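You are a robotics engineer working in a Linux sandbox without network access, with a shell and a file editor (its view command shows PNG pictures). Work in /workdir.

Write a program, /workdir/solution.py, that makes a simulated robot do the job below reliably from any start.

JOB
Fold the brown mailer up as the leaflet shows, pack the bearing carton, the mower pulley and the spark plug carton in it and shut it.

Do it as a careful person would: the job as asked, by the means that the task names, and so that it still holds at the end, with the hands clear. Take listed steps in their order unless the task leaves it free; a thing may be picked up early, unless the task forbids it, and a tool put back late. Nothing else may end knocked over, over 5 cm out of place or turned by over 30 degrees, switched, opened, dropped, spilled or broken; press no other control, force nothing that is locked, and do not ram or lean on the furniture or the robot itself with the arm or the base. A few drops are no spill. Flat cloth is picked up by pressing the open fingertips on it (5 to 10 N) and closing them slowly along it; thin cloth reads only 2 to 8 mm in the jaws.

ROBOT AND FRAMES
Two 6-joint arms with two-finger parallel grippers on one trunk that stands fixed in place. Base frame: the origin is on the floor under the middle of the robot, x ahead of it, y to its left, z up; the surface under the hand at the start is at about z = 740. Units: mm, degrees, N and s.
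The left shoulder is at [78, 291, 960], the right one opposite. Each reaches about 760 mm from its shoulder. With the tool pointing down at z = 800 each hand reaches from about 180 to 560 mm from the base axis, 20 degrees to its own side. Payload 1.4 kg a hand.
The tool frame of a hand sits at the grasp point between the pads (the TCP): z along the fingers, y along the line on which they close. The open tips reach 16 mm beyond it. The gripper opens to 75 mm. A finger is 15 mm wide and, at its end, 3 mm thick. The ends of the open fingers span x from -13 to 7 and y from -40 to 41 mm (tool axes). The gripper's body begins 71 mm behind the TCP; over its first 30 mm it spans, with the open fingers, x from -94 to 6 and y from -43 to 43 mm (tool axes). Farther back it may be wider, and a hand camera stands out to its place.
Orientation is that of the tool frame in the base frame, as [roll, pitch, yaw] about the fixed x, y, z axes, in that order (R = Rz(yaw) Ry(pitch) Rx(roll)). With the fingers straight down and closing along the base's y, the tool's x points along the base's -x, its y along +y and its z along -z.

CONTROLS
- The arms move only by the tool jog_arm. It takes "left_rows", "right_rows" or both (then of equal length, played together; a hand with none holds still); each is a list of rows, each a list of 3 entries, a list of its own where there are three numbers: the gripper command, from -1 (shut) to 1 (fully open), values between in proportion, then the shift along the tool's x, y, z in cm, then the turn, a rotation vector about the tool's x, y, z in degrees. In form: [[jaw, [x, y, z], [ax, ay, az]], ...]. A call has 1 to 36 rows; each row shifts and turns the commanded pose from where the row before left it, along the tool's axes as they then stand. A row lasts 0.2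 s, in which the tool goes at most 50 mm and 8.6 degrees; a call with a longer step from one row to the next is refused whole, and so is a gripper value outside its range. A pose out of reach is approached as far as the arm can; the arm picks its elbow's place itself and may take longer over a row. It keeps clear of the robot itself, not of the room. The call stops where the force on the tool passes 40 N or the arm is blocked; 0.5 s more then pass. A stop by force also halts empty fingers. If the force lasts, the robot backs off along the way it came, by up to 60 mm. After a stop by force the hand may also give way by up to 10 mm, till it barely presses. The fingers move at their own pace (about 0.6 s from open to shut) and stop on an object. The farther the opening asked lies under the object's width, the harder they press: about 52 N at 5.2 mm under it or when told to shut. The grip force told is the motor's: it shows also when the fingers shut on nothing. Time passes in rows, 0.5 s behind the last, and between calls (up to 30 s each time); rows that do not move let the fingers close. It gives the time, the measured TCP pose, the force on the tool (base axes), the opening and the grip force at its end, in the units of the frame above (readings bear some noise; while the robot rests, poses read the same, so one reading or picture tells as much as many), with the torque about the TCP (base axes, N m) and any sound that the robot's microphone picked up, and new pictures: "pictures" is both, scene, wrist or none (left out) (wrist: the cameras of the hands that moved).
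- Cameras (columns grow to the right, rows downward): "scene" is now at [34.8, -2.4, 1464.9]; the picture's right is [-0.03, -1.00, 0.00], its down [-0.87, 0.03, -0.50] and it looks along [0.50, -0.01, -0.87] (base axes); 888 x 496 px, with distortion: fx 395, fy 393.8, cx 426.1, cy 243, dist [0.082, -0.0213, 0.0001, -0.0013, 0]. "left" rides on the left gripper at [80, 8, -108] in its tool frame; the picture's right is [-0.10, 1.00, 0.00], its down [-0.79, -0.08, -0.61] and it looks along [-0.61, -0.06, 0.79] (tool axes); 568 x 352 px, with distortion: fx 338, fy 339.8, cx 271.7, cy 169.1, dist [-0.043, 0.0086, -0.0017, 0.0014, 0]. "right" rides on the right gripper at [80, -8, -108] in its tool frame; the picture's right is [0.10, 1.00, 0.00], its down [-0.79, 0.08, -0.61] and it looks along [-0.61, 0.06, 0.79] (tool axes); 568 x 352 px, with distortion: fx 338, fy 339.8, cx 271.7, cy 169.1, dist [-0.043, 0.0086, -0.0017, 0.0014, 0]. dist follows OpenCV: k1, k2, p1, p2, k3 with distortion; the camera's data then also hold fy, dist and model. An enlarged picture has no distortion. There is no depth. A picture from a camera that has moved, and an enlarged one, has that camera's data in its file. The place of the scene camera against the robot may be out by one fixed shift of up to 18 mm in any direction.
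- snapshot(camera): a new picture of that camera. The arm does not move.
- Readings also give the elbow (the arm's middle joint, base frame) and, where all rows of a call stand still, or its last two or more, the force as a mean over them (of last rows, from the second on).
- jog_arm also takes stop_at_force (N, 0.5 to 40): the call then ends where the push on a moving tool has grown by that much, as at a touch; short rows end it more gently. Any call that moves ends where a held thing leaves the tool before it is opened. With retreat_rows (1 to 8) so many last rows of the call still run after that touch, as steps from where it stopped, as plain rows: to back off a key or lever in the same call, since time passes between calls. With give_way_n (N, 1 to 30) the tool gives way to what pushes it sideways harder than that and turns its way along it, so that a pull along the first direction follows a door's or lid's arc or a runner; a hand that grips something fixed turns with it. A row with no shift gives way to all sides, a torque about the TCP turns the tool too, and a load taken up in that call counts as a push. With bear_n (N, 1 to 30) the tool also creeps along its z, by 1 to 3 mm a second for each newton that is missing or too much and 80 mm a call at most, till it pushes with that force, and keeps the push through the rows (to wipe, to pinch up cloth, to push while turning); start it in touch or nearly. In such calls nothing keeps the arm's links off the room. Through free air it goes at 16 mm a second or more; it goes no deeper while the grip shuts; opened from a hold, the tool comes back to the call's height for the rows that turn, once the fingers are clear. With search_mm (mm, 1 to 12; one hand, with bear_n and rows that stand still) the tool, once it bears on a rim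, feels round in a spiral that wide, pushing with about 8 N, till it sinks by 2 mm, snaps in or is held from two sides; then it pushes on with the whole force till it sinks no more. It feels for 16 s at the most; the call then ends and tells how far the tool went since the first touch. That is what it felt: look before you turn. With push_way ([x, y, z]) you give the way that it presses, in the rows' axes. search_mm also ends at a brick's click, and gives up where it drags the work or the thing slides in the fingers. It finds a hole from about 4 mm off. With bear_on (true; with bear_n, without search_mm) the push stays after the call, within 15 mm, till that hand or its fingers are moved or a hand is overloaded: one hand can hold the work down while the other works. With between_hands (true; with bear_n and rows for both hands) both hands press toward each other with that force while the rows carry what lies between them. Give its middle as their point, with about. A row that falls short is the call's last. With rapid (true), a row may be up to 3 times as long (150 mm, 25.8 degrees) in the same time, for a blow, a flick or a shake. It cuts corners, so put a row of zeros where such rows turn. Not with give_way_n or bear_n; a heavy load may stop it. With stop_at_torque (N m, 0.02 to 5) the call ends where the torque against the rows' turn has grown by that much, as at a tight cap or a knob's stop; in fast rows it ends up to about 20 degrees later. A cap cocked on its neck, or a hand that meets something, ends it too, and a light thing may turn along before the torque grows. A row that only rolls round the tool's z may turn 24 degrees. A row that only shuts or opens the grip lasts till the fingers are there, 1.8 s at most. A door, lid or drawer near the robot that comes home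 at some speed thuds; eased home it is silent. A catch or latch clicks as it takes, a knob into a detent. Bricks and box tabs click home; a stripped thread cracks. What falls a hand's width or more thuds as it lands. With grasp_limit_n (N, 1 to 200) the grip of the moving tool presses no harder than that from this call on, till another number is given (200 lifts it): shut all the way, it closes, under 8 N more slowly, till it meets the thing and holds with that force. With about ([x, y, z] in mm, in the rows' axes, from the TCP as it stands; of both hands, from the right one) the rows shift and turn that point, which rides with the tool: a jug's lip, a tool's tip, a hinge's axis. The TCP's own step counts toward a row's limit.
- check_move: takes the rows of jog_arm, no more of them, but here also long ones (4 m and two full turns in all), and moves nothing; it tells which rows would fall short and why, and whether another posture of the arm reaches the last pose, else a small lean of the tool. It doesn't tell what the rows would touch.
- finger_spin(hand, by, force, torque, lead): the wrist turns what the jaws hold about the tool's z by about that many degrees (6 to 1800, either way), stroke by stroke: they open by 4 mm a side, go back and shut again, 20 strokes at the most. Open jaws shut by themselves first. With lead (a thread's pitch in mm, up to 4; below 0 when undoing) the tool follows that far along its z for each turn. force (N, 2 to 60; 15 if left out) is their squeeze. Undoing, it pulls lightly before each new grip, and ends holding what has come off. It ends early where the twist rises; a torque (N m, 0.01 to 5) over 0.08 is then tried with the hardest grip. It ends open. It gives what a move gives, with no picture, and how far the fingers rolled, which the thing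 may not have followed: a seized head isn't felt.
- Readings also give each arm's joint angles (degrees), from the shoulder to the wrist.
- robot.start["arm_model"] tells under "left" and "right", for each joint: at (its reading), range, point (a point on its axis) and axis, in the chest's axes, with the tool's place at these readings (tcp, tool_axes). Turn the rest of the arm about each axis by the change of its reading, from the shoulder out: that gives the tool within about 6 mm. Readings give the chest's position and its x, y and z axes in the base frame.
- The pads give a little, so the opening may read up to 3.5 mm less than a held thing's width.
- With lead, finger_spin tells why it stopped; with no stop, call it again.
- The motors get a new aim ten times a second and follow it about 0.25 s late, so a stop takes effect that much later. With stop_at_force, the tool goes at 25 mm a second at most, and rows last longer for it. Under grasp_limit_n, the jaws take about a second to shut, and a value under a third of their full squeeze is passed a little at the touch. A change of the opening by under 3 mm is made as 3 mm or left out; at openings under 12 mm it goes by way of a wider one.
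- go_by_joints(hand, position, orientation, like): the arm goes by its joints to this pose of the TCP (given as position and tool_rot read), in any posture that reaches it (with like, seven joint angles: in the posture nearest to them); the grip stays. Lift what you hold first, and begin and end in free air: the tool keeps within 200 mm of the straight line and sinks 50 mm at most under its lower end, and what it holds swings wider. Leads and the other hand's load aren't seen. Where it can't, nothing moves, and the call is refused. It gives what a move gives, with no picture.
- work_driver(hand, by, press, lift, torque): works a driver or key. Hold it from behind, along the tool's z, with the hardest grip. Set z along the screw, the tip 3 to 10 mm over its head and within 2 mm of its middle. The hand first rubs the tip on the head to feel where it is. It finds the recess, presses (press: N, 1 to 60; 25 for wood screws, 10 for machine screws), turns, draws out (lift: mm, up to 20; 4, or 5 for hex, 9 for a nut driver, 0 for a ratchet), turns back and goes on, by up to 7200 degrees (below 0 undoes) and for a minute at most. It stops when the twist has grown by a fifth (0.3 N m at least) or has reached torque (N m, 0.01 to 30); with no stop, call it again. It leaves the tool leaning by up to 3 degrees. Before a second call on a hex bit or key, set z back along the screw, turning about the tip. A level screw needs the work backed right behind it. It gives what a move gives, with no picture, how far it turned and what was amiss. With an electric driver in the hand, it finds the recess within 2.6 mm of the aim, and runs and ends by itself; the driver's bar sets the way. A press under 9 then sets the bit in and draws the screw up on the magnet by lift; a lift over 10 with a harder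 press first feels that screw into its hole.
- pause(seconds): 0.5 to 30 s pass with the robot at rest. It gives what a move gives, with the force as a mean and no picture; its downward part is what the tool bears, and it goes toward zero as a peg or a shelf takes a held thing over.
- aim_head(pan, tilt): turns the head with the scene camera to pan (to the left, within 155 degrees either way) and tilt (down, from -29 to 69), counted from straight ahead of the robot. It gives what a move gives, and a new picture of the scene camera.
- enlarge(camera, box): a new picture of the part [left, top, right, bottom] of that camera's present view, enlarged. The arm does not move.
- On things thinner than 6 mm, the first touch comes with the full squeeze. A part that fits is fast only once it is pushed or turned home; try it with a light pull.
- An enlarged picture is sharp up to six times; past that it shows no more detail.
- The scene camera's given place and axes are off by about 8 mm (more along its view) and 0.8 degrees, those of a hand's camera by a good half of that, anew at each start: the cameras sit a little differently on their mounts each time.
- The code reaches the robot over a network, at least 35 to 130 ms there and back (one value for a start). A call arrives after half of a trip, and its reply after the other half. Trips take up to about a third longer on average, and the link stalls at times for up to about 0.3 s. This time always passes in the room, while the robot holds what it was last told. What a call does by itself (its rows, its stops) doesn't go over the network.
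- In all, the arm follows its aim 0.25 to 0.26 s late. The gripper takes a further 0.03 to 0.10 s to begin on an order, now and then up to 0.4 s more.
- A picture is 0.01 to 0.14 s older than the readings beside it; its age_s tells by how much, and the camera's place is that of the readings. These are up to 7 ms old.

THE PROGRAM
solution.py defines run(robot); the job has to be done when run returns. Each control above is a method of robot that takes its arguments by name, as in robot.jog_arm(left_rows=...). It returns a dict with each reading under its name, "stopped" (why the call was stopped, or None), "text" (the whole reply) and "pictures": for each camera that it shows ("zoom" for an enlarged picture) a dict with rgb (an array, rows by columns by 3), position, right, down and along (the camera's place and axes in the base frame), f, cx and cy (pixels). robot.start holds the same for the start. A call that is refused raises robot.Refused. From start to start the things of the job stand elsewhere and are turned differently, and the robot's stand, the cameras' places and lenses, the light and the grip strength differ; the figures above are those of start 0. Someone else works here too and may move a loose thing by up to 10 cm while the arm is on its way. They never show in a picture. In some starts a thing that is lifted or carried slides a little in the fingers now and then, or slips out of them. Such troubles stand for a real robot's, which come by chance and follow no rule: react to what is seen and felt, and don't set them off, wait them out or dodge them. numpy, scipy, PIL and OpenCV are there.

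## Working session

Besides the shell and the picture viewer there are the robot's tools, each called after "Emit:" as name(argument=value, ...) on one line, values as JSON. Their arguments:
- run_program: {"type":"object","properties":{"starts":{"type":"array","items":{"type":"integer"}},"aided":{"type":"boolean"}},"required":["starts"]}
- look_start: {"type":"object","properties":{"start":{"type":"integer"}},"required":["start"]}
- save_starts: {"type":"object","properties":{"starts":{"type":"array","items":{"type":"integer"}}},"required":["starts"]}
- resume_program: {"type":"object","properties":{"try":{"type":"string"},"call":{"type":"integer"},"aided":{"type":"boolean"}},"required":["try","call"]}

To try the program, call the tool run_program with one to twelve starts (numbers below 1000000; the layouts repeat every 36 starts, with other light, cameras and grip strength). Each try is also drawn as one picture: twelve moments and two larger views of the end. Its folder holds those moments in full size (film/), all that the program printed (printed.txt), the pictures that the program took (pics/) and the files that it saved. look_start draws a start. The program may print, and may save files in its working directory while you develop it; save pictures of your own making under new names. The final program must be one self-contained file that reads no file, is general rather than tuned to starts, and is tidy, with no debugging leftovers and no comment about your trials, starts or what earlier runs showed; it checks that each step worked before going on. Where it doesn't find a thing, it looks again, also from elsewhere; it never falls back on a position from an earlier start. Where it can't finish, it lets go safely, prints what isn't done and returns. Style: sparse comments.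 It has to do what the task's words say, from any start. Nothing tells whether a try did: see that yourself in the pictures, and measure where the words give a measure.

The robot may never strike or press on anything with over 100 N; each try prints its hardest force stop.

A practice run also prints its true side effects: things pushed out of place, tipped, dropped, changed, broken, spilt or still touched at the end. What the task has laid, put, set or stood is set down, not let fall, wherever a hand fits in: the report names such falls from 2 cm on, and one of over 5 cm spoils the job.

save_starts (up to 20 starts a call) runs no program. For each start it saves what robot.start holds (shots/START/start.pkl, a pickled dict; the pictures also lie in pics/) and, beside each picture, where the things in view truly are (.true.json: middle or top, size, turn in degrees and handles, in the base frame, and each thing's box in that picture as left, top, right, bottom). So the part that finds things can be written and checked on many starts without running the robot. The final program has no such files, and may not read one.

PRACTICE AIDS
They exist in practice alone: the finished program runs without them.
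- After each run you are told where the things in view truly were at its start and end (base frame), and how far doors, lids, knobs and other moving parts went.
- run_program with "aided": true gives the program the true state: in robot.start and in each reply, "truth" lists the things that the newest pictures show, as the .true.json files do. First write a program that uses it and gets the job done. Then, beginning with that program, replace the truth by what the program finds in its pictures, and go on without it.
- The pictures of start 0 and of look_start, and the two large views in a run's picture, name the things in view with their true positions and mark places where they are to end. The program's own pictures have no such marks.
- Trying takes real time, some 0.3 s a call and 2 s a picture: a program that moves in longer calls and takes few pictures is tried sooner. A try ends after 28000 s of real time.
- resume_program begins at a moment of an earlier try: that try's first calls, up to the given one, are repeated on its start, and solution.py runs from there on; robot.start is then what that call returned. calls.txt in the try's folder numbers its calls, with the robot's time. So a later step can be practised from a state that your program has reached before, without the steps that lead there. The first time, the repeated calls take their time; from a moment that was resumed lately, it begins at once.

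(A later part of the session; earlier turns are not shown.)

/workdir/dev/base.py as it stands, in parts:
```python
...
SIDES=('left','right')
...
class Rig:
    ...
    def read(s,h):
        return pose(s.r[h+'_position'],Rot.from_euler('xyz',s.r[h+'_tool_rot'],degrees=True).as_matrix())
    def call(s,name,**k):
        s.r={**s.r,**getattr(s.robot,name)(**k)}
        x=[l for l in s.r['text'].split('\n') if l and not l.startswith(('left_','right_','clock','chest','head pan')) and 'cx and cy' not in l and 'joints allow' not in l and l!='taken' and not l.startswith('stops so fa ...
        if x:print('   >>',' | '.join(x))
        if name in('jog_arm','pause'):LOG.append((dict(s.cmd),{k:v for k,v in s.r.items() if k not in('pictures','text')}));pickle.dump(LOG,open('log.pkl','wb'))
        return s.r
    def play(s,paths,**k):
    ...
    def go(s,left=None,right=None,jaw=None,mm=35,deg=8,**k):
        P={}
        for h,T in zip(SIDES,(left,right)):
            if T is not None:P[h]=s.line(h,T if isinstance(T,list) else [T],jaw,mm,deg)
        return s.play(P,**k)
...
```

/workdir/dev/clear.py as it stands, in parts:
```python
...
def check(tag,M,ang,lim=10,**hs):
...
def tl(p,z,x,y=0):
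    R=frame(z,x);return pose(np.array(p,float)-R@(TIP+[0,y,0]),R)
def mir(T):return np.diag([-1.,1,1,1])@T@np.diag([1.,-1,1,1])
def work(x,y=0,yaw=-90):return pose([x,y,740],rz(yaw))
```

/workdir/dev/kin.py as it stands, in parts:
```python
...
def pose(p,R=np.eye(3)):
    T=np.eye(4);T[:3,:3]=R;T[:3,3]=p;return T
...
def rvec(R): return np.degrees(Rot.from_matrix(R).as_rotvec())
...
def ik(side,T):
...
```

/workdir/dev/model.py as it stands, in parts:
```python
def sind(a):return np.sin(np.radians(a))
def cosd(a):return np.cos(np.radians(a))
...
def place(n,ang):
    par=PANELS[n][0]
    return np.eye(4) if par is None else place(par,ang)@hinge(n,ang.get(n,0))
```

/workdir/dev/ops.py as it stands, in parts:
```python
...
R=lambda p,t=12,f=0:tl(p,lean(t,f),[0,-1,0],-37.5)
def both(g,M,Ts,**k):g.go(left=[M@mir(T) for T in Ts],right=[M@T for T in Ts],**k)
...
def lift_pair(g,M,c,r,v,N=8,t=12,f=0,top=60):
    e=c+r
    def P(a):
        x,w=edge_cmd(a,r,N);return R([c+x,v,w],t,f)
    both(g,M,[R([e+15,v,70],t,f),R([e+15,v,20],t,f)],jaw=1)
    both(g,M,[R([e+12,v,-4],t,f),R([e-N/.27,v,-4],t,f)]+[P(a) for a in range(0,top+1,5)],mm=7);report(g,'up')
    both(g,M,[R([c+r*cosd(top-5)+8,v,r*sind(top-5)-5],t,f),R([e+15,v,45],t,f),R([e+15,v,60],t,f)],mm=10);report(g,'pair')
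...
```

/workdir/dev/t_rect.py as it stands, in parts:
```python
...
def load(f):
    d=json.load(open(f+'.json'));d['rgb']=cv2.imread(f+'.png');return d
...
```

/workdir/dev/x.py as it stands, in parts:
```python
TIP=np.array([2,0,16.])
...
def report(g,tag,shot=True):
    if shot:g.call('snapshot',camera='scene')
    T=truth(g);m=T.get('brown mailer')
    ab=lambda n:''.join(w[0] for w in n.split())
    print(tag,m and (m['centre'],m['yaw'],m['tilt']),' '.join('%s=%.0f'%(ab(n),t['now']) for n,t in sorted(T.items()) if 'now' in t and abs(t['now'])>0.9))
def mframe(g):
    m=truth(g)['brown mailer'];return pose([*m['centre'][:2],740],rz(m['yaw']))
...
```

```bash
cd /workdir/dev; cat b.sh kin.py model.py base.py x.py ops.py e6.py
```

```text
#!/bin/bash
# build solution.py from dev parts
cd /workdir; cat $(for f in "$@"; do echo dev/$f.py; done) > solution.py; python3 -m py_compile solution.py
import numpy as np
from scipy.spatial.transform import Rotation as Rot

def rotv(v):
    return Rot.from_rotvec(np.radians(v)).as_matrix()
def rx(a): return rotv([a,0,0])
def ry(a): return rotv([0,a,0])
def rz(a): return rotv([0,0,a])
def pose(p,R=np.eye(3)):
    T=np.eye(4);T[:3,:3]=R;T[:3,3]=p;return T
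def inv(T):
    R=T[:3,:3].T;return pose(-R@T[:3,3],R)
def unit(v):
    v=np.asarray(v,float);return v/np.linalg.norm(v)
def rvec(R): return np.degrees(Rot.from_matrix(R).as_rotvec())
def frame(z,x):
    z=unit(z);x=np.asarray(x,float);x=unit(x-z*(x@z));return np.c_[x,np.cross(z,x),z]
DOWN=np.diag([-1.,1,-1])
LO=np.array([-148,-88,2,-88,2,-118.]);HI=np.array([173,118,175,88,178,118.])
def fk(side,q,all=False):
    s=1 if side=='left' else -1
    R=rz(-s*q[0]);p=np.array([60,300*s,960.])+R@[20,0,0];P=[p]
    R=R@ry(q[1]);p=p+R@[0,0,264];P.append(p)
    R=R@ry(q[2]-90);p=p+R@[245,0,60];P.append(p)
    R=R@ry(q[3]);p=p+R@[74,0,0];P.append(p)
    R=R@rz(s*(q[4]-90))@rx(-s*q[5])
    T=pose(p+R@[166.3,0,-44],R@np.array([[0,0,1],[0,1,0],[-1,0,0.]]))
    return (T,P) if all else T
def ik(side,T):
    s=1 if side=='left' else -1
    w=T[:3,3]+T[:3,:3]@[-44,0,-166.3]
    d=w-[60,300*s,960];a=np.arctan2(d[1],d[0]);Rb=rz(np.degrees(a))
    M=Rb.T@T[:3,:3]@np.array([[0,0,1],[0,1,0],[-1,0,0.]]).T
    e=M[:,0];yaw=np.degrees(np.arcsin(np.clip(e[1],-1,1)));pit=np.degrees(np.arctan2(-e[2],e[0]))
    if pit<-120:pit+=360
    N=(ry(pit)@rz(yaw)).T@M;roll=np.degrees(np.arctan2(N[2,1],N[1,1]))
    c=Rb.T@d-[20,0,0]-ry(pit)@[74,0,0];r=np.hypot(c[0],c[2]);L=np.hypot(245,60)
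    k=(r*r-264**2-L*L)/(2*264*L)
    if abs(k)>1:return None
    b=np.arccos(k);q1=np.degrees(np.arctan2(c[0],c[2])-np.arctan2(L*np.sin(b),264+L*np.cos(b)))
    q2=np.degrees(b+np.arctan2(60,245))
    return np.array([-s*np.degrees(a),q1,q2,pit-q1-q2+90,90+s*yaw,-s*roll])
def margin(side,T):
    q=ik(side,T)
    if q is None:return -99
    return min((q-np.maximum(LO,[-999,-999,20,-999,-999,-999])).min(),(HI-q).min())
KP=np.radians([80,80,80,10,10,10.])*1000
def jac(side,q,at):
    T=fk(side,q);J=np.zeros((6,6))
    for i in range(6):
        U=fk(side,q+np.eye(6)[i]*.01);J[:3,i]=((U-T)@np.r_[at,1])[:3]*100;J[3:,i]=np.radians(rvec(U[:3,:3]@T[:3,:3].T))*100
    return np.degrees(J)
def loaded(side,T,F,at):
    q=ik(side,T)
    return fk(side,q+jac(side,q,at)[:3].T@F/KP)
def sind(a):return np.sin(np.radians(a))
def cosd(a):return np.cos(np.radians(a))
def about(p,R):
    p=np.array(p,float);return pose(p-R@p,R)
def _sym(half):return half+[(-u,v) for u,v in half[::-1]]
def _flip(poly,su,sv=1):return [(su*u,sv*v) for u,v in poly]
_EAR=[(105,70),(163,70),(167.3,74.4),(167.3,115.5),(142,129.3),(105,132)]
_WING=[(97,136.3),(106.5,137.6),(115,141.6),(124.6,148.9),(136.8,162.4),(147,177.2),(154.6,191.4),(154.6,235.5),(97,256)]
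_INNER=[(182.1,-64),(247.3,-60.7),(247.3,-50),(250.5,-47),(250.5,-23),(247.3,-20.5),(247.3,20.5),(250.5,23),(250.5,47),(247.3,50),(247.3,60.7),(182.1,64)]
# name: (parent, hinge point, hinge axis, outline on the flat blank)
PANELS={'base':(None,None,None,_sym([(108.2,-66.5),(108.2,66.5)])),
 'front':('base',(0,-66.5),(-1,0),_sym([(3,-122.5),(8,-126),(11,-133.2),(105,-133.2),(105,-66.5)])),
 'back':('base',(0,66.5),(1,0),_sym([(105,66.5),(105,133.2)])),
 'lid':('back',(0,133.2),(1,0),_sym([(97,133.2),(97,263)])),
 'tuck':('lid',(0,263),(1,0),_sym([(92.3,263),(92.3,301),(90.5,310),(86,316.5),(79,321),(70,322.7)]))}
for _n,_s in (('L',-1),('R',1)):
    PANELS.update({'fear'+_n:('front',(_s*105,0),(0,-_s),_flip(_EAR,_s,-1)),'bear'+_n:('back',(_s*105,0),(0,-_s),_flip(_EAR,_s)),
     'wing'+_n:('lid',(_s*97,0),(0,-_s),_flip(_WING,_s)),
     'outer'+_n:('base',(_s*108.2,0),(0,-_s),_flip([(108.2,-67.5),(175.3,-67.5),(175.3,67.5),(108.2,67.5)],_s)),
     'top'+_n:('outer'+_n,(_s*175.3,0),(0,-_s),_flip([(175.3,-64.3),(182.1,-64),(182.1,64),(175.3,64.3)],_s)),
     'inner'+_n:('top'+_n,(_s*182.1,0),(0,-_s),_flip(_INNER,_s))})
def hinge(n,a):
    _,p,ax,_=PANELS[n];return about([*p,1.5],rotv(np.array([*ax,0])*a))
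def place(n,ang):
    par=PANELS[n][0]
    return np.eye(4) if par is None else place(par,ang)@hinge(n,ang.get(n,0))
import pickle
LOG=[]
SIDES=('left','right')
np.set_printoptions(precision=1,suppress=True,linewidth=200)
def lerp(A,B,t):
    return pose(A[:3,3]+t*(B[:3,3]-A[:3,3]),A[:3,:3]@rotv(t*rvec(A[:3,:3].T@B[:3,:3])))
class Rig:
    def __init__(s,robot):
        s.robot=robot;s.r=robot.start
        s.cmd={h:s.read(h) for h in SIDES};s.jaw={h:s.r[h+'_grip_width']/37.5-1 for h in SIDES}
    def read(s,h):
        return pose(s.r[h+'_position'],Rot.from_euler('xyz',s.r[h+'_tool_rot'],degrees=True).as_matrix())
    def call(s,name,**k):
        s.r={**s.r,**getattr(s.robot,name)(**k)}
        x=[l for l in s.r['text'].split('\n') if l and not l.startswith(('left_','right_','clock','chest','head pan')) and 'cx and cy' not in l and 'joints allow' not in l and l!='taken' and not l.startswith('stops so far')]
        if x:print('   >>',' | '.join(x))
        if name in('jog_arm','pause'):LOG.append((dict(s.cmd),{k:v for k,v in s.r.items() if k not in('pictures','text')}));pickle.dump(LOG,open('log.pkl','wb'))
        return s.r
    def play(s,paths,**k):
        n=max(len(p) for p in paths.values())
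        for i in range(0,n,36):
            a={}
            for h,p in paths.items():
                p=p+[p[-1]]*(n-len(p));rows=[]
                for T,j in p[i:i+36]:
                    D=inv(s.cmd[h])@T;rows.append([float(j),(D[:3,3]/10).tolist(),rvec(D[:3,:3]).tolist()]);s.cmd[h]=T;s.jaw[h]=j
                a[h+'_rows']=rows
            kk=dict(k)
            if i+36<n:kk.pop('pictures',None)
            s.call('jog_arm',**a,**kk)
            if s.r['stopped'] or 'out of reach' in s.r['text']:
                print('STOP',s.r['stopped'])
                for h in paths:s.cmd[h]=s.read(h)
                break
        return s.r
    def line(s,h,Ts,jaw=None,mm=35,deg=8,start=None):
        A=s.cmd[h] if start is None else start;out=[];jaw=s.jaw[h] if jaw is None else jaw
        for B in Ts:
            n=max(1,int(np.ceil(max(np.linalg.norm(B[:3,3]-A[:3,3])/mm,np.linalg.norm(rvec(A[:3,:3].T@B[:3,:3]))/deg))))
            out+=[(lerp(A,B,(i+1)/n),jaw) for i in range(n)];A=B
        return out
    def go(s,left=None,right=None,jaw=None,mm=35,deg=8,**k):
        P={}
        for h,T in zip(SIDES,(left,right)):
            if T is not None:P[h]=s.line(h,T if isinstance(T,list) else [T],jaw,mm,deg)
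        return s.play(P,**k)
    def show(s,tag='',hs=SIDES):
        for h in hs:
            T=s.read(h);C=s.cmd[h]
            print(tag,h[0],'t%.1f'%s.r['clock'],'p',T[:3,3],'err',T[:3,3]-C[:3,3],rvec(T[:3,:3]@C[:3,:3].T),'F',np.array(s.r[h+'_ft_force']),'w',s.r[h+'_grip_width'])
TIP=np.array([2,0,16.])
def truth(g):
    return {t['name'].replace('brown mailer ',''):t for t in g.r.get('truth',[])}
def report(g,tag,shot=True):
    if shot:g.call('snapshot',camera='scene')
    T=truth(g);m=T.get('brown mailer')
    ab=lambda n:''.join(w[0] for w in n.split())
    print(tag,m and (m['centre'],m['yaw'],m['tilt']),' '.join('%s=%.0f'%(ab(n),t['now']) for n,t in sorted(T.items()) if 'now' in t and abs(t['now'])>0.9))
def mframe(g):
    m=truth(g)['brown mailer'];return pose([*m['centre'][:2],740],rz(m['yaw']))
def tl(p,z,x,y=0):
    R=frame(z,x);return pose(np.array(p,float)-R@(TIP+[0,y,0]),R)
def tool(M,p,z,x):return M@tl(p,z,x)
def wall(s,a):return about([0,s*66.5,1.5],rx(s*a))
def flap(u,a):return about([u,0,1.5],ry(-a))
def lidh(a):return about([0,133.2,1.5],rx(a))
def mir(T):return np.diag([-1.,1,1,1])@T@np.diag([1.,-1,1,1])
def st(g,M,tag,h='right',y=0,shot=False):
    T=g.read(h);F=M[:3,:3].T@g.r[h+'_ft_force'];C=g.cmd[h];q=np.r_[TIP+[0,y,0],1]
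    report(g,'%s tip %s cmd %s F %s w%.0f'%(tag,(inv(M)@T@q)[:3].round(),(inv(M)@C@q)[:3].round(),F,g.r[h+'_grip_width']),shot)
def bear(g,h,n=25):
    g.go(**{h:[g.cmd[h]]*8},bear_n=n,bear_on=True,push_way=(g.cmd[h][:3,:3].T@[0,0,-1]).tolist())
def lean(t,f=0):return [-sind(t)*cosd(f),sind(f),-cosd(t)*cosd(f)]
R=lambda p,t=12,f=0:tl(p,lean(t,f),[0,-1,0],-37.5)
def both(g,M,Ts,**k):g.go(left=[M@mir(T) for T in Ts],right=[M@T for T in Ts],**k)
def edge_cmd(a,r,N,Ft=1.5):
    F=np.array([-N*cosd(a)-Ft*sind(a),-N*sind(a)+Ft*cosd(a)])/[.27,.45]
    return r*cosd(a)+F[0],r*sind(a)+F[1]+3
def lift_pair(g,M,c,r,v,N=8,t=12,f=0,top=60):
    e=c+r
    def P(a):
        x,w=edge_cmd(a,r,N);return R([c+x,v,w],t,f)
    both(g,M,[R([e+15,v,70],t,f),R([e+15,v,20],t,f)],jaw=1)
    both(g,M,[R([e+12,v,-4],t,f),R([e-N/.27,v,-4],t,f)]+[P(a) for a in range(0,top+1,5)],mm=7);report(g,'up')
    both(g,M,[R([c+r*cosd(top-5)+8,v,r*sind(top-5)-5],t,f),R([e+15,v,45],t,f),R([e+15,v,60],t,f)],mm=10);report(g,'pair')
def drag(g,M,W):
    P=lambda w:tl([80,0,w],lean(20,10),[0,-1,0])
    both(g,M,[P(80),P(25)],jaw=-1);both(g,M,[P(-8)],mm=8)
    q=np.r_[TIP,1];tips=lambda:np.array([(g.read(h)@q)[:2] for h in SIDES]);a=tips()
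    D=W@inv(M);goal=a@D[:2,:2].T+D[:2,3]
    g.go(left=W@mir(P(-8)),right=W@P(-8),mm=12,deg=3)
    e=goal-tips();print('drag err',e.ravel())
    g.go(left=pose([*e[0],0])@g.cmd['left'],right=pose([*e[1],0])@g.cmd['right'],mm=6);print('drag err',(goal-tips()).ravel())
    g.go(**{h:[pose([*(g.read(h)[:2,3]-g.cmd[h][:2,3]),z])@g.cmd[h] for z in (12,70)] for h in SIDES},mm=15);report(g,'dragged')
def hold(g,h,T,n=14):
    g.go(**{h:[pose([0,0,12])@T,pose([0,0,-3])@T]},mm=7,jaw=-1)
    U=g.read(h);U=pose([0,0,U[2,3]-T[2,3]])@T
    g.go(**{h:loaded(h,U,[0,0,-n],TIP)},mm=8,deg=2)
def unhold(g,h,T):
    g.go(**{h:[T,pose([0,0,60])@T]},mm=15,deg=3)
def grip(g,h,T,side,k0=1,k1=0,**k):
    g.play({h:[(T@pose([0,side*37.5*c,0]),2*c-1) for c in list(np.linspace(k0,k1,6)[1:])+[k1]*2]},**k)
def run(robot):
    g=Rig(robot);M=mframe(g)
    lift_pair(g,M,105,62.5,93);M=mframe(g)
    H=lambda w:M@tl([-30,-35,w],lean(-22),[-1,0,0])
    g.play({'left':g.line('left',[M@mir(R([150,30,90])),H(40)],-1),'right':g.line('right',[M@R([190,98,20],40)],1)})
    hold(g,'left',H(3));st(g,M,'held','left',shot=True);M=mframe(g)
    G=lambda th,ph,y=0:M@wall(1,th)@flap(105,ph)@tl([138,98,1.5],[-1,0,0],[0,-1,0],y)
    g.go(right=[M@R([185,98,5],40),M@R([152,98,5],40),G(0,40,-37.5)],mm=8)
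    grip(g,'right',G(0,40),1);st(g,M,'pinch',shot=True)
    g.go(right=[G(b,40) for b in np.linspace(8,52,7)]);st(g,M,'wall',shot=True)
    g.go(right=[G(b,25) for b in (40,30,22)]);g.go(right=[g.cmd['right']]*3,jaw=-.3)
    g.go(right=g.cmd['right']@pose([0,0,-60]));st(g,M,'rel',shot=True)
    W=lambda th,ph,f,y=0,u=122:M@place('wingR',{'back':th,'wingR':ph})@tl([u,208,1.5],[-cosd(f),sind(f),0],[0,-1,0],y)
    g.go(right=[M@R([200,205,50],45,22),M@R([190,205,12],45,22),M@R([140,205,14],45,22)],jaw=0,mm=15,pictures='wrist');st(g,M,'under')
    g.play({'right':g.line('right',[W(20,30,22)],0,8)+[(W(20,30,22),-.7)]*3},pictures='wrist');st(g,M,'fork')
    for a in (((35,35,12),(60,35,-10)),((85,30,-30),)):
        g.go(right=[W(*b) for b in a],mm=15,deg=5,pictures='both');st(g,M,'wing %d'%a[-1][0])
    g.go(right=[g.cmd['right']]*3,jaw=-1)
    g.go(left=[H(3),H(40),M@tl([-230,-30,120],lean(-22),[-1,0,0])],mm=20,pictures='both');st(g,M,'left off')
    for a in (((100,20,-30),),((115,5,-30),(132,-8,-30))):
        g.go(right=[W(*b) for b in a],mm=15,deg=5,pictures='both');st(g,M,'wing %d'%a[-1][0])
    P=lambda th,r=52,d=0:M@tl((wall(1,th)@[-40,66.5+r,-d,1])[:3],lean(-20,10),[0,-1,0])
    g.go(left=[M@tl([-200,90,150],lean(-20,10),[0,-1,0]),P(132,52,60),P(132,52,8)],mm=25);g.go(left=P(138),mm=6,pictures='both');st(g,M,'touch','left')
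    g.go(right=[g.cmd['right']]*3,jaw=.5);g.go(right=g.cmd['right']@pose([0,0,-80]),mm=20,pictures='scene');st(g,M,'right off','left')
    g.go(left=[P(a,55) for a in (150,160,170,180)]+[P(180,55,-15)],mm=6,pictures='both');st(g,M,'flat','left')
    g.call('pause',seconds=20);st(g,M,'flat','left',shot=True)
    g.go(left=[P(a,52) for a in (180,165,150,135,120)]+[P(120,52,50)],mm=10,pictures='both');st(g,M,'rel','left')
```

```bash
cd /workdir/dev; cat clear.py
```

```text
import sys,os;D='/workdir/dev'
exec(open(D+'/kin.py').read());exec(open(D+'/model.py').read())
import cv2
from scipy.spatial import cKDTree
def boxpts(x0,x1,y0,y1,z0,z1,st=7):
    g=[np.linspace(a,b,max(2,int(abs(b-a)/st)+2)) for a,b in((x0,x1),(y0,y1),(z0,z1))]
    return np.stack(np.meshgrid(*g),-1).reshape(-1,3)
def ball(c,r):
    k=np.arange(70)+.5;z=1-2*k/70;a=k*2.39996;s=np.sqrt(1-z*z);return c+r*np.c_[s*np.cos(a),s*np.sin(a),z]
def hand(h,T,jaw):
    w=(jaw+1)*18.75;o={}
    for s,n in((1,'f+'),(-1,'f-')):
        P=[]
        for d in list(range(0,30,3))+list(range(30,88,6)):
            x0=np.interp(d,[0,30,70,87],[-1,-31,-70,-94]);t=np.interp(d,[0,30,70,87],[3,9,27,20])
            P+=[[x,s*(w+y),16-d] for x in np.linspace(x0,7,int((7-x0)/5)+2) for y in (0,t*np.interp(x,[x0,x0+.5*(7-x0),7],[.5,1,1]))]
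        o[n]=np.array(P)
    o['body']=boxpts(-94,6,-45,45,-101,-68,10)
    o['motor']=np.array([[-44+30*cosd(a),30*sind(a),z] for a in range(0,360,30) for z in range(-170,-100,10)])
    sg=1 if h=='left' else -1
    o['cam']=np.vstack([boxpts(72,100,sg*8-13,sg*8+13,-134,-102),boxpts(0,80,-9,9,-115,-97)])
    o={k:v@T[:3,:3].T+T[:3,3] for k,v in o.items()}
    q=ik(h,T)
    if q is not None:
        P=fk(h,q,True)[1]
        o['wrist']=np.vstack([ball(P[3],48),ball(P[2],48)]);o['arm']=np.vstack([ball(p,38) for p in np.linspace(P[2],P[1],6)[1:]])
    return o
def polydist(poly,Q):
    A=np.array(poly,float);B=np.roll(A,-1,0);E=B-A;d=Q[:,None,:2]-A
    t=np.clip((d*E).sum(2)/(E*E).sum(1),0,1);e=np.linalg.norm(d-t[...,None]*E,axis=2).min(1)
    y=Q[:,1:2];cr=((A[:,1]>y)!=(B[:,1]>y))&(Q[:,:1]<A[:,0]+(y-A[:,1])*E[:,0]/np.where(E[:,1]==0,1e-9,E[:,1]))
    e=np.where(cr.sum(1)%2==1,0,e)
    return np.hypot(e,Q[:,2]-1.5)-1.5
def check(tag,M,ang,lim=10,**hs):
    out=[];H={}
    for h,(T,j) in hs.items():
        T=M@T;H[h]=P=hand(h,T,j);m=margin(h,T);s=[]
        for part,X in P.items():
            Y=X@inv(M)[:3,:3].T+inv(M)[:3,3]
            if Y[:,2].min()<lim:s.append('%s/table %.0f'%(part,Y[:,2].min()))
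            for n in PANELS:
                I=inv(place(n,ang));d=polydist(PANELS[n][3],Y@I[:3,:3].T+I[:3,3]).min()
                if d<lim and not(place(n,ang)[2,2]>.999 and abs(place(n,ang)[2,3])<1):s.append('%s/%s %.0f'%(part,n,d))
            c=np.linalg.norm(np.maximum(0,np.c_[X[:,0]-155,X[:,2]-895]),axis=1).min()
            if c<25 and part!='arm':s.append('%s/CHEST %.0f'%(part,c))
        out.append('%s m%.0f %s'%(h[0].upper(),m,', '.join(s)))
    if len(H)==2:
        d=cKDTree(np.vstack(list(H['left'].values()))).query(np.vstack(list(H['right'].values())))[0].min()
        out.append('arms %.0f'%d)
    print(tag,' | '.join(out))
def draw(M,ang,views=((-60,25),(0,5),(-90,5)),S=380,**hs):
    ims=[]
    for az,el in views:
        f=-np.array([cosd(el)*cosd(az),cosd(el)*sind(az),sind(el)]);r=unit(np.cross(f,[0,0,1]));d=np.cross(f,r);k=S/560
        pr=lambda X:np.c_[(X-[0,20,110])@r*k+S/2,(X-[0,20,110])@d*k+S/2]
        im=np.full((S,S,3),255,np.uint8);items=[]
        for n in PANELS:
            T=place(n,ang);X=np.c_[PANELS[n][3],np.full(len(PANELS[n][3]),1.5)]@T[:3,:3].T+T[:3,3]
            cv2.polylines(im,[pr(X).astype(np.int32)],True,(30,90,170),1,cv2.LINE_AA)
        for h,(T,j) in hs.items():
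            for part,X in hand(h,M@T,j).items():
                Y=X@inv(M)[:3,:3].T+inv(M)[:3,3];o=im.copy()
                cv2.fillPoly(o,[cv2.convexHull(pr(Y).astype(np.int32))],(200,60,0) if h=='left' else (0,130,0));im=cv2.addWeighted(im,.7,o,.3,0)
        ims.append(im)
    return np.hstack(ims)
TIP=np.array([2,0,16.])
def tl(p,z,x,y=0):
    R=frame(z,x);return pose(np.array(p,float)-R@(TIP+[0,y,0]),R)
def mir(T):return np.diag([-1.,1,1,1])@T@np.diag([1.,-1,1,1])
def work(x,y=0,yaw=-90):return pose([x,y,740],rz(yaw))
```

```bash
cd /workdir/dev; cat > t1.py <<'E'
exec(open('/workdir/dev/clear.py').read())
def EG(s,th,ph,f,u=138,h=36):
    n='bear' if s>0 else 'fear';w='back' if s>0 else 'front'
    ang={w:th,n+'R':ph,n+'L':ph}
    return place(n+'R',ang)@tl([u,s*(66.5+h),1.5],[-cosd(f),-s*sind(f),0],[s*sind(f),-cosd(f),0]),ang
if __name__=='__main__':
  for cx in (340,400):
    M=work(cx);print('cx',cx)
    for th,ph,f in((0,40,0),(50,40,0),(50,40,32),(70,30,32),(90,10,32),(105,0,32),(120,0,32),(120,-8,32),(90,45,32),(90,90,32),(90,110,32)):
        T,a=EG(1,th,ph,f);check('B %d %d %d'%(th,ph,f),M,a,right=(T,-.9),left=(mir(T),-.9)) if ph>60 else check('B %d %d %d'%(th,ph,f),M,a,right=(T,-.9))
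  for cx in (380,440):
    M=work(cx);print('cx',cx)
    for th,ph,f in((0,40,0),(0,45,20),(50,40,20),(50,40,60),(90,10,60),(120,0,60),(120,0,45),(90,45,60),(90,90,60),(90,45,80),(90,90,80),(90,120,80)):
        T,a=EG(-1,th,ph,f);a.update(back=65,bearL=55,bearR=55);check('F %d %d %d'%(th,ph,f),M,a,right=(T,-.9),left=(mir(T),-.9)) if ph>60 else check('F %d %d %d'%(th,ph,f),M,a,right=(T,-.9))
E
python3 t1.py | sed 's/f[+-]\/[bf]ear[LR] -[0-9]*,* *//g'
```

```text
cx 340
B 0 40 0 R m38 f+/bearR 0, f-/bearR 0
B 50 40 0 R m31 f+/bearR 0, f-/bearR 0, cam/table 6
B 50 40 32 R m49 f+/bearR 0, f-/bearR 0
B 70 30 32 R m44 f+/bearR 0, f-/bearR 0, body/wingR 9
B 90 10 32 R m33 f+/bearR 0, f+/wingR 9, f-/bearR 0, f-/wingR 5, body/wingR 3
B 105 0 32 R m32 f+/bearR 0, f+/wingR 2, f-/bearR 0, f-/wingR 2, body/wingR 2
B 120 0 32 R m26 f+/bearR 0, f+/wingR 2, f-/bearR 0, f-/wingR 2, body/wingR 2
B 120 -8 32 R m24 f+/bearR 0, f+/wingR 5, f-/bearR 0, f-/wingR 8, body/wingR 3
B 90 45 32 R m18 f+/bearR 0, f-/bearR 0
B 90 90 32 R m25 f+/bearR 0, f-/bearR 0 | L m25 f+/bearL 0, f-/bearL 0 | arms 117
B 90 110 32 R m34 f+/bearR 0, f-/bearR 0 | L m34 f+/bearL 0, f-/bearL 0 | arms 8
cx 400
B 0 40 0 R m38 f+/bearR 0, f-/bearR 0
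B 50 40 0 R m42 f+/bearR 0, f-/bearR 0, cam/table 6
B 50 40 32 R m49 f+/bearR 0, f-/bearR 0
B 70 30 32 R m44 f+/bearR 0, f-/bearR 0, body/wingR 9
B 90 10 32 R m33 f+/bearR 0, f+/wingR 9, f-/bearR 0, f-/wingR 5, body/wingR 3
B 105 0 32 R m32 f+/bearR 0, f+/wingR 2, f-/bearR 0, f-/wingR 2, body/wingR 2
B 120 0 32 R m33 f+/bearR 0, f+/wingR 2, f-/bearR 0, f-/wingR 2, body/wingR 2
B 120 -8 32 R m23 f+/bearR 0, f+/wingR 5, f-/bearR 0, f-/wingR 8, body/wingR 3
B 90 45 32 R m32 f+/bearR 0, f-/bearR 0
B 90 90 32 R m35 f+/bearR 0, f-/bearR 0 | L m35 f+/bearL 0, f-/bearL 0 | arms 117
B 90 110 32 R m38 f+/bearR 0, f-/bearR 0 | L m38 f+/bearL 0, f-/bearL 0 | arms 8
cx 380
F 0 40 0 R m35 f+/fearR 0, f-/fearR 0, cam/CHEST 24
F 0 45 20 R m13 f+/fearR 0, f-/fearR 0, cam/CHEST 0
F 50 40 20 R m41 f+/fearR 0, f-/fearR 0
F 50 40 60 R m24 f+/fearR 0, f-/fearR 0, cam/CHEST 22
F 90 10 60 R m32 f+/fearR 0, f-/fearR 0
F 120 0 60 R m23 f+/fearR 0, f-/fearR 0
F 120 0 45 R m28 f+/fearR 0, f-/fearR 0, body/table 3
F 90 45 60 R m35 f+/fearR 0, f-/fearR 0
F 90 90 60 R m5 f+/back 6, f+/lid 6, f+/fearR 0, f+/bearR 4, f+/wingR 7, f-/back 6, f-/fearR 0, f-/wingR 7, body/back 1, body/lid -1, body/bearR 0, body/wingR -1, wrist/lid 0, wrist/tuck 1, wrist/wingR -0 | L m5 f+/back 6, f+/fearL 0, f+/wingL 7, f-/back 6, f-/lid 6, f-/fearL 0, f-/bearL 4, f-/wingL 7, body/back 1, body/lid -1, body/bearL 0, body/wingL -1, wrist/lid -0, wrist/tuck 0, wrist/wingL -0 | arms 88
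F 90 45 80 R m47 f+/fearR 0, f-/fearR 0
F 90 90 80 R m33 f+/fearR 0, f-/fearR 0 | L m33 f+/fearL 0, f-/fearL 0 | arms 106
F 90 120 80 R m29 f+/fearR 0, f-/fearR 0 | L m29 f+/fearL 0, f-/fearL 0 | arms 0
cx 440
F 0 40 0 R m38 f+/fearR 0, f-/fearR 0
F 0 45 20 R m27 f+/fearR 0, f-/fearR 0
F 50 40 20 R m40 f+/fearR 0, f-/fearR 0
F 50 40 60 R m38 f+/fearR 0, f-/fearR 0
F 90 10 60 R m33 f+/fearR 0, f-/fearR 0
F 120 0 60 R m22 f+/fearR 0, f-/fearR 0
F 120 0 45 R m28 f+/fearR 0, f-/fearR 0, body/table 3
F 90 45 60 R m23 f+/fearR 0, f-/fearR 0
F 90 90 60 R m-99 f+/back 6, f+/lid 6, f+/fearR 0, f+/bearR 4, f+/wingR 7, f-/back 6, f-/fearR 0, f-/wingR 7, body/back 1, body/lid -1, body/bearR 0, body/wingR -1 | L m-99 f+/back 6, f+/fearL 0, f+/wingL 7, f-/back 6, f-/lid 6, f-/fearL 0, f-/bearL 4, f-/wingL 7, body/back 1, body/lid -1, body/bearL 0, body/wingL -1 | arms 120
F 90 45 80 R m38 f+/fearR 0, f-/fearR 0
F 90 90 80 R m22 f+/fearR 0, f-/fearR 0 | L m22 f+/fearL 0, f-/fearL 0 | arms 107
F 90 120 80 R m18 f+/fearR 0, f-/fearR 0 | L m18 f+/fearL 0, f-/fearL 0 | arms 0
```

```bash
cd /workdir/dev; cat >> ops.py <<'E'
def EG(s,th,ph,f,y=0,u=138,h=36):
    n='bear' if s>0 else 'fear';ang={'back' if s>0 else 'front':th,n+'R':ph}
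    return place(n+'R',ang)@tl([u,s*(66.5+h),1.5],[-cosd(f),-s*sind(f),0],[s*sind(f),-cosd(f),0],y)
def side(h,T):return T if h=='right' else mir(T)
def st2(g,M,tag,shot=True):
    q=np.r_[TIP,1];o=''
    for h in SIDES:
        T=g.read(h);C=g.cmd[h];o+=' %s e%s r%s w%.0f'%(h[0],(M[:3,:3].T@((T-C)@q)[:3]).round(),(M[:3,:3].T@rvec(T[:3,:3]@C[:3,:3].T)).round(),g.r[h+'_grip_width'])
    report(g,tag+o.replace('.','').replace('  ',' ')+' |',shot)
E
cat > e7.py <<'E'
def wall_up(g,s,f2):
    M=mframe(g)
    lift_pair(g,M,105,62.5,s*93);M=mframe(g)
    v=s*102
    both(g,M,[R([190,v,30],40)],jaw=1)
    both(g,M,[R([185,v,5],40),R([152,v,5],40),EG(s,0,40,0,-37.5)],mm=8);st2(g,M,'scoop')
    P=[(EG(s,0,40,0,-37.5*c),2*c-1) for c in (.8,.6,.4,.2,0,0,0)]
    g.play({h:[(M@side(h,T),j) for T,j in P] for h in SIDES},pictures='both');st2(g,M,'pinch')
    both(g,M,[EG(s,a,40,0) for a in np.linspace(5,45,9)],pictures='scene');st2(g,M,'45')
    for h in SIDES:
        g.go(**{h:[g.cmd[h]]*3},jaw=-.7);g.go(**{h:[M@side(h,EG(s,45,40,f)) for f in np.linspace(0,f2,7)]});g.go(**{h:[g.cmd[h]]*3},jaw=-1);st2(g,M,'regrip')
    both(g,M,[EG(s,a,np.interp(a,[45,70,90,100],[40,28,8,-3]),f2) for a in np.arange(50,91,5)],pictures='scene');st2(g,M,'90')
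    both(g,M,[EG(s,a,np.interp(a,[45,70,90,100],[40,28,8,-3]),f2) for a in np.arange(95,121,5)],pictures='both');st2(g,M,'120')
    g.call('pause',seconds=30);st2(g,M,'120')
    both(g,M,[EG(s,a,-3,f2) for a in np.arange(115,84,-5)]);st2(g,M,'85')
    both(g,M,[EG(s,85,a,f2) for a in np.arange(0,101,5)],pictures='both');st2(g,M,'ears')
    g.call('pause',seconds=30);st2(g,M,'ears')
    both(g,M,[EG(s,a,p,f2) for a,p in zip(np.linspace(85,68,9),np.linspace(100,60,9))]);st2(g,M,'back')
    both(g,M,[EG(s,68,60,f2)]*3,jaw=-.3)
    both(g,M,[EG(s,68,60,f2)@pose([0,0,-70])],mm=15,pictures='scene');st2(g,M,'free')
def run(robot):
    g=Rig(robot)
    wall_up(g,1,32)
E
./b.sh kin model base x ops e7
```

```text
(no output)
```

Emit:
run_program(starts=[7], aided=true)

```text
start 7: the program ran to its end; ended at 108 s after 37 calls; force stops 0; side effects: none; picture: runs/026_start7/film.png
truly, at the start (base frame, mm): brown mailer middle [367.0, -46.0, 741.0], turned -90.0 degrees; bearing carton middle [418.0, 270.0, 748.0], turned 34.0 degrees; brown mailer inside top [371.0, -46.0, 743.0], turned -90.0 degrees; mower pulley middle [452.0, -342.0, 748.0], turned -23.0 degrees; spark plug carton middle [492.0, 403.0, 749.0], turned -170.0 degrees; brown mailer left inner wall middle [368.0, 169.0, 741.0], turned to 0.0 degrees (shut 90.0, open 0.0); brown mailer right front ear middle [268.0, -180.0, 741.0], turned to -0.0 degrees (shut 90.0, open 0.0); brown mailer right outer wall middle [367.0, -188.0, 741.0], turned to 0.0 degrees (shut 90.0, open 0.0); brown mailer front wall middle [268.0, -45.0, 741.0], turned to 0.0 degrees (shut 90.0, open 0.0); brown mailer left wall top middle [368.0, 133.0, 741.0], turned to 0.0 degrees (shut 90.0,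 open 0.0); brown mailer right wall top middle [366.0, -225.0, 741.0], turned to 0.0 degrees (shut 90.0, open 0.0); brown mailer left outer wall middle [368.0, 96.0, 741.0], turned to 0.0 degrees (shut 90.0, open 0.0); brown mailer left front ear middle [269.0, 90.0, 741.0], turned to -0.0 degrees (shut 90.0, open 0.0); brown mailer right inner wall middle [366.0, -261.0, 741.0], turned to 0.0 degrees (shut 90.0, open 0.0); brown mailer right back ear middle [465.0, -181.0, 741.0], turned to 0.0 degrees (shut 90.0, open 0.0); brown mailer back wall middle [467.0, -46.0, 741.0], turned to -0.0 degrees (shut 90.0, open 0.0)
truly, at the end (base frame, mm): brown mailer middle [359.0, -55.0, 741.0], turned -90.0 degrees; bearing carton middle [418.0, 270.0, 748.0], turned 34.0 degrees; brown mailer inside top [363.0, -55.0, 743.0], turned -90.0 degrees; mower pulley middle [452.0, -342.0, 748.0], turned -23.0 degrees; spark plug carton middle [492.0, 403.0, 749.0], turned -170.0 degrees; brown mailer right back ear middle [419.0, -174.0, 782.0], turned to 61.5 degrees (shut 90.0, open 0.0); brown mailer left back ear middle [418.0, 67.0, 782.0], turned to 56.1 degrees (shut 90.0, open 0.0); brown mailer right outer wall middle [361.0, -197.0, 742.0], turned to 0.7 degrees (shut 90.0, open 0.0); brown mailer right wall top middle [361.0, -234.0, 742.0], turned to 1.1 degrees (shut 90.0, open 0.0); brown mailer left lid wing middle [488.0, 69.0, 859.0], turned to 1.2 degrees (shut 90.0, open 0.0); brown mailer left outer wall middle [358.0, 87.0, 742.0], turned to 0.7 degrees (shut 90.0, open 0.0); brown mailer right inner wall middle [361.0, -270.0, 744.0], turned to 1.2 degrees (shut 90.0, open 0.0); brown mailer left wall top middle [358.0, 124.0, 742.0], turned to 0.1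 degrees (shut 90.0, open 0.0); brown mailer right lid wing middle [491.0, -176.0, 858.0], turned to -1.4 degrees (shut 90.0, open 0.0); brown mailer left inner wall middle [358.0, 160.0, 743.0], turned to -0.0 degrees (shut 90.0, open 0.0); brown mailer right front ear middle [262.0, -190.0, 743.0], turned to 1.3 degrees (shut 90.0, open 0.0)
truly, parts that move: brown mailer left inner wall turns from 90 (shut) to 0 (open) degrees: 0 at the start, 0 to 0.2 on the way, -0 at the end; brown mailer right front ear turns from 90 (shut) to 0 (open) degrees: -0 at the start, -0 to 1.3 on the way, 1.3 at the end; brown mailer right outer wall turns from 90 (shut) to 0 (open) degrees: 0 at the start, -3.9 to 5.3 on the way, 0.7 at the end; brown mailer front wall turns from 90 (shut) to 0 (open) degrees: 0 at the start, 0 to 0 on the way, 0 at the end; brown mailer left wall top turns from 90 (shut) to 0 (open) degrees: 0 at the start, 0 to 0.3 on the way, 0.1 at the end; brown mailer right wall top turns from 90 (shut) to 0 (open) degrees: 0 at the start, 0 to 3.3 on the way, 1.1 at the end; brown mailer left outer wall turns from 90 (shut) to 0 (open) degrees: 0 at the start, -0.3 to 1.2 on the way, 0.7 at the end; brown mailer left front ear turns from 90 (shut) to 0 (open) degrees: -0 at the start, -0 to 1.1 on the way, 1 at the end
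up ([361.0, -47.0, 742.0], -91.0, 0) lbe=46 rbe=47
pair ([361.0, -48.0, 742.0], -91.0, 0) lbe=20 rbe=21
scoop l e[-3 -0 -5] r[0 2 0] w75 r e[ 4 -1 -4] r[-0 -2 0] w75 | ([359.0, -60.0, 744.0], -92.0, 1) lbe=29 llw=1 low=1 rbe=44
pinch l e[ 6 -0 7] r[-1 -0 1] w2 r e[-8 -3 -0] r[3 0 4] w2 | ([360.0, -48.0, 751.0], -91.0, 2) bw=-2 lbe=41 llw=1 rbe=40
45 l e[ 4 -7 1] r[-2 -1 -1] w2 r e[-9 -4 3] r[ 3 -0 4] w2 | ([348.0, -45.0, 749.0], -91.0, 4) bw=41 lbe=38 llw=1 rbe=38 row=2
regrip l e[ 1 -2 6] r[-2 -1 2] w2 r e[-2 -4 2] r[-1 1 1] w2 | ([360.0, -44.0, 748.0], -97.0, 4) bw=36 lbe=45 llw=1 rbe=36
regrip l e[ 2 -2 6] r[-2 -1 2] w2 r e[-0 -4 5] r[-1 1 -1] w2 | ([359.0, -44.0, 748.0], -97.0, 3) bw=37 lbe=45 llw=1 rbe=41 rlw=-1 row=2
90 l e[ 2 -14  6] r[-6 -3 1] w2 r e[-1 8 11] r[ 2 2 -1] w2 | ([356.0, -58.0, 755.0], -87.0, 6) bw=86 lbe=6 llw=1 rbe=16 rlw=-11 row=3 rwt=2
120 l e[ -1 -21 -9] r[-7 -1 -0] w2 r e[-5 11 17] r[4 3 1] w2 | ([353.0, -63.0, 749.0], -80.0, 1) lbe=-12 llw=1 rbe=10 rfe=1 riw=1 rlw=-14 row=-4 rwt=3
120 l e[ -1 -21 -9] r[-7 -1 -0] w2 r e[-5 11 17] r[4 3 1] w2 | ([353.0, -63.0, 749.0], -80.0, 1) lbe=-12 llw=1 rbe=10 rfe=1 riw=1 rlw=-14 row=-4 rwt=3
85 l e[ 5 -15  8] r[-4 -2 1] w2 r e[ 2 18 9] r[ 5 2 -0] w2 | ([362.0, -69.0, 754.0], -82.0, 5) bw=85 lbe=-13 llw=1 rbe=10 riw=1 rlw=-14 row=3 rwt=2
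ears l e[-14 -8 -7] r[-2 5 -2] w2 r e[-8 8 13] r[2 1 1] w2 | ([358.0, -44.0, 751.0], -89.0, 5) bw=82 lbe=96 lfe=1 llw=1 l=-2 rbe=104 riw=1 rlw=-2 row=5 rwt=1
ears l e[-14 -8 -7] r[-2 5 -2] w2 r e[-7 8 13] r[2 1 1] w2 | ([358.0, -44.0, 751.0], -89.0, 5) bw=82 lbe=96 lfe=1 llw=1 l=-2 rbe=105 riw=1 rlw=-1 row=5 rwt=1
back l e[ -2 -15 -7] r[-4 -0 1] w2 r e[-2 14 13] r[ 4 1 -0] w2 | ([358.0, -55.0, 749.0], -89.0, 3) bw=63 lbe=59 llw=1 rbe=67 riw=1 rlw=-1 row=2 rwt=1
free l e[ 1 -0 2] r[0 0 0] w26 r e[1 2 0] r[ 0 -0 -0] w26 | ([359.0, -55.0, 741.0], -90.0, 0) lbe=56 lfe=1 llw=1 rbe=62 rfe=1 riw=1 rlw=-1 rwt=1
```

View /workdir/runs/026_start7/film.png

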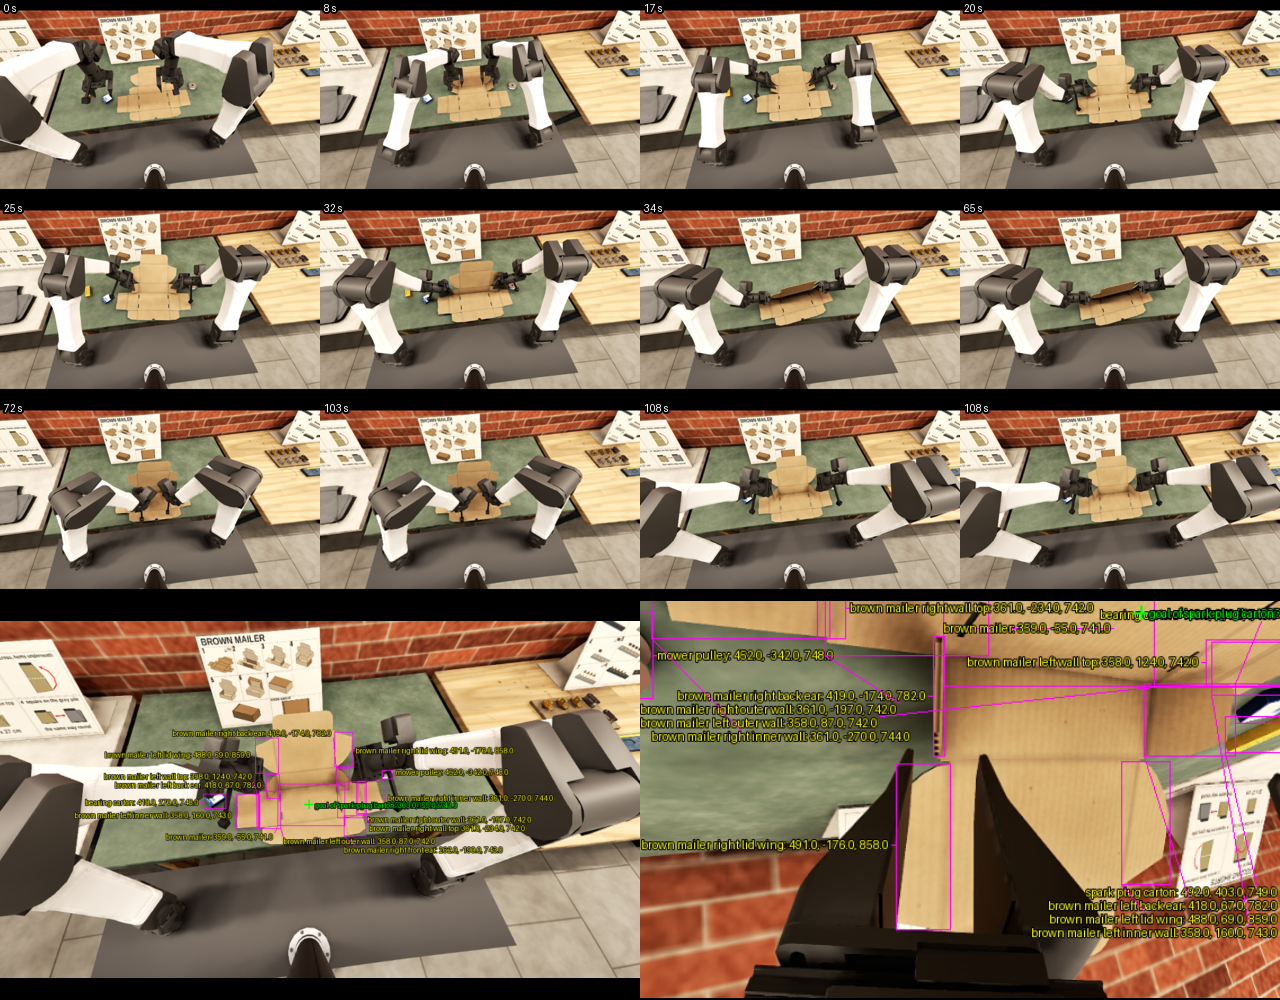

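```bash
cd /workdir/dev
cat > t2.py <<'E'
exec(open('/workdir/dev/t1.py').read().split("if __name")[0])
for cx in (400,430):
    M=work(cx);print('cx',cx)
    for th,ph,f in((0,40,0),(45,40,0),(45,40,72),(90,10,72),(120,0,72),(135,0,72),(85,60,72),(85,100,72)):
        T,a=EG(-1,th,ph,f);a.update(back=62,bearL=55,bearR=55);check('F %d %d %d'%(th,ph,f),M,a,right=(T,-.9),left=(mir(T),-.9))
E
python3 t2.py | sed 's/f[+-]\/[bf]ear[LR] -*[0-9]*,* *//g'; cat ../runs/026_start7/calls.txt | cut -c1-100 | tail -12
```

```text
cx 400
F 0 40 0 R m38 | L m38 | arms 254
F 45 40 0 R m19 f-/table 8, body/table -12 | L m19 f+/table 8, body/table -12 | arms 254
F 45 40 72 R m17 cam/CHEST 13 | L m17 cam/CHEST 13 | arms 167
F 90 10 72 R m26 | L m26 | arms 162
F 120 0 72 R m19 | L m19 | arms 163
F 135 0 72 R m3 | L m3 | arms 163
F 85 60 72 R m38 | L m38 | arms 178
F 85 100 72 R m23 | L m23 | arms 55
cx 430
F 0 40 0 R m38 | L m38 | arms 254
F 45 40 0 R m11 f-/table 8, body/table -12 | L m11 f+/table 8, body/table -12 | arms 254
F 45 40 72 R m23 | L m23 | arms 167
F 90 10 72 R m27 | L m27 | arms 162
F 120 0 72 R m19 | L m19 | arms 163
F 135 0 72 R m-5 | L m-5 | arms 163
F 85 60 72 R m33 | L m33 | arms 178
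F 85 100 72 R m17 | L m17 | arms 56
26 64.9 s snapshot
27 67.0 s jog_arm
28 67.1 s snapshot
29 71.9 s jog_arm
30 72.0 s snapshot
31 102.7 s pause
32 102.7 s snapshot
33 105.1 s jog_arm
34 105.2 s snapshot
35 106.6 s jog_arm
36 108.2 s jog_arm
37 108.3 s snapshot
```

```bash
cd /workdir/dev; cat > t3.py <<'E'
exec(open('/workdir/dev/kin.py').read())
import pickle,glob
np.set_printoptions(precision=2,suppress=True,linewidth=200)
for f in sorted(glob.glob('../runs/02[1456]*/log.pkl')):
    L=pickle.load(open(f,'rb'));print(f,len(L))
    prev={}
    for k,(cmd,r) in enumerate(L[:12]):
        for h in('left','right'):
            T=pose(r[h+'_position'],Rot.from_euler('xyz',r[h+'_tool_rot'],degrees=True).as_matrix())
            q=ik(h,T);c=ik(h,cmd[h])
            if q is None or c is None:continue
            if h in prev and np.abs(c-prev[h]).max()>1 and k in(0,2,3,4,11,10,9):print(k,h[0],'err',q-c,'dir',np.sign(c-prev[h])*(np.abs(c-prev[h])>1))
            prev[h]=c
E
python3 t3.py | head -40
```

```text
../runs/025_start7/log.pkl 27
2 l err [ 0.23  0.68  0.13 -0.11  0.48  0.5 ] dir [-1. -1.  1. -1. -0. -1.]
2 r err [-0.03  0.34  0.42 -0.24  0.42  0.26] dir [-1. -1.  1.  1. -0. -1.]
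3 l err [-0.15  0.17 -0.15  0.22  0.33  0.17] dir [ 1. -1.  1. -1. -1. -1.]
3 r err [ 0.09 -0.61  0.26  0.18  0.39  0.39] dir [-1.  1.  1. -1. -1. -1.]
4 l err [ 0.08 -0.31 -0.56  0.75  0.44  0.29] dir [ 0.  1.  1. -1.  0. -0.]
9 r err [ 0.13 -0.05  0.83 -1.69  0.9   1.45] dir [-1.  1. -1.  1. -1. -1.]
11 r err [ 0.37 -0.26  1.57 -1.99  0.23  1.22] dir [-1. -0. -1.  1.  0. -1.]
../runs/026_start7/log.pkl 22
2 l err [ 0.18  0.84 -0.15  0.03  0.48  0.45] dir [-1. -1.  1. -1. -0. -1.]
2 r err [-0.02  0.38  0.44 -0.28  0.52  0.27] dir [-1. -1.  1.  1. -0. -1.]
3 l err [ 0.14 -0.47 -0.54  0.51  0.28  0.53] dir [-1.  0.  1. -1. -1. -1.]
3 r err [-0.   -0.61  0.47 -0.12  0.19  0.4 ] dir [-1.  1.  1. -1. -1. -1.]
4 l err [ 0.12  0.02  0.21  0.13  1.71 -0.13] dir [ 1.  1.  1. -1. -1.  1.]
4 r err [-0.02  0.15 -0.39  0.89  1.89 -0.27] dir [ 1.  1.  1. -1. -1.  1.]
11 r err [-0.47 -0.91  0.98  0.19 -0.11  0.04] dir [ 1.  1. -1.  1.  1. -1.]
```

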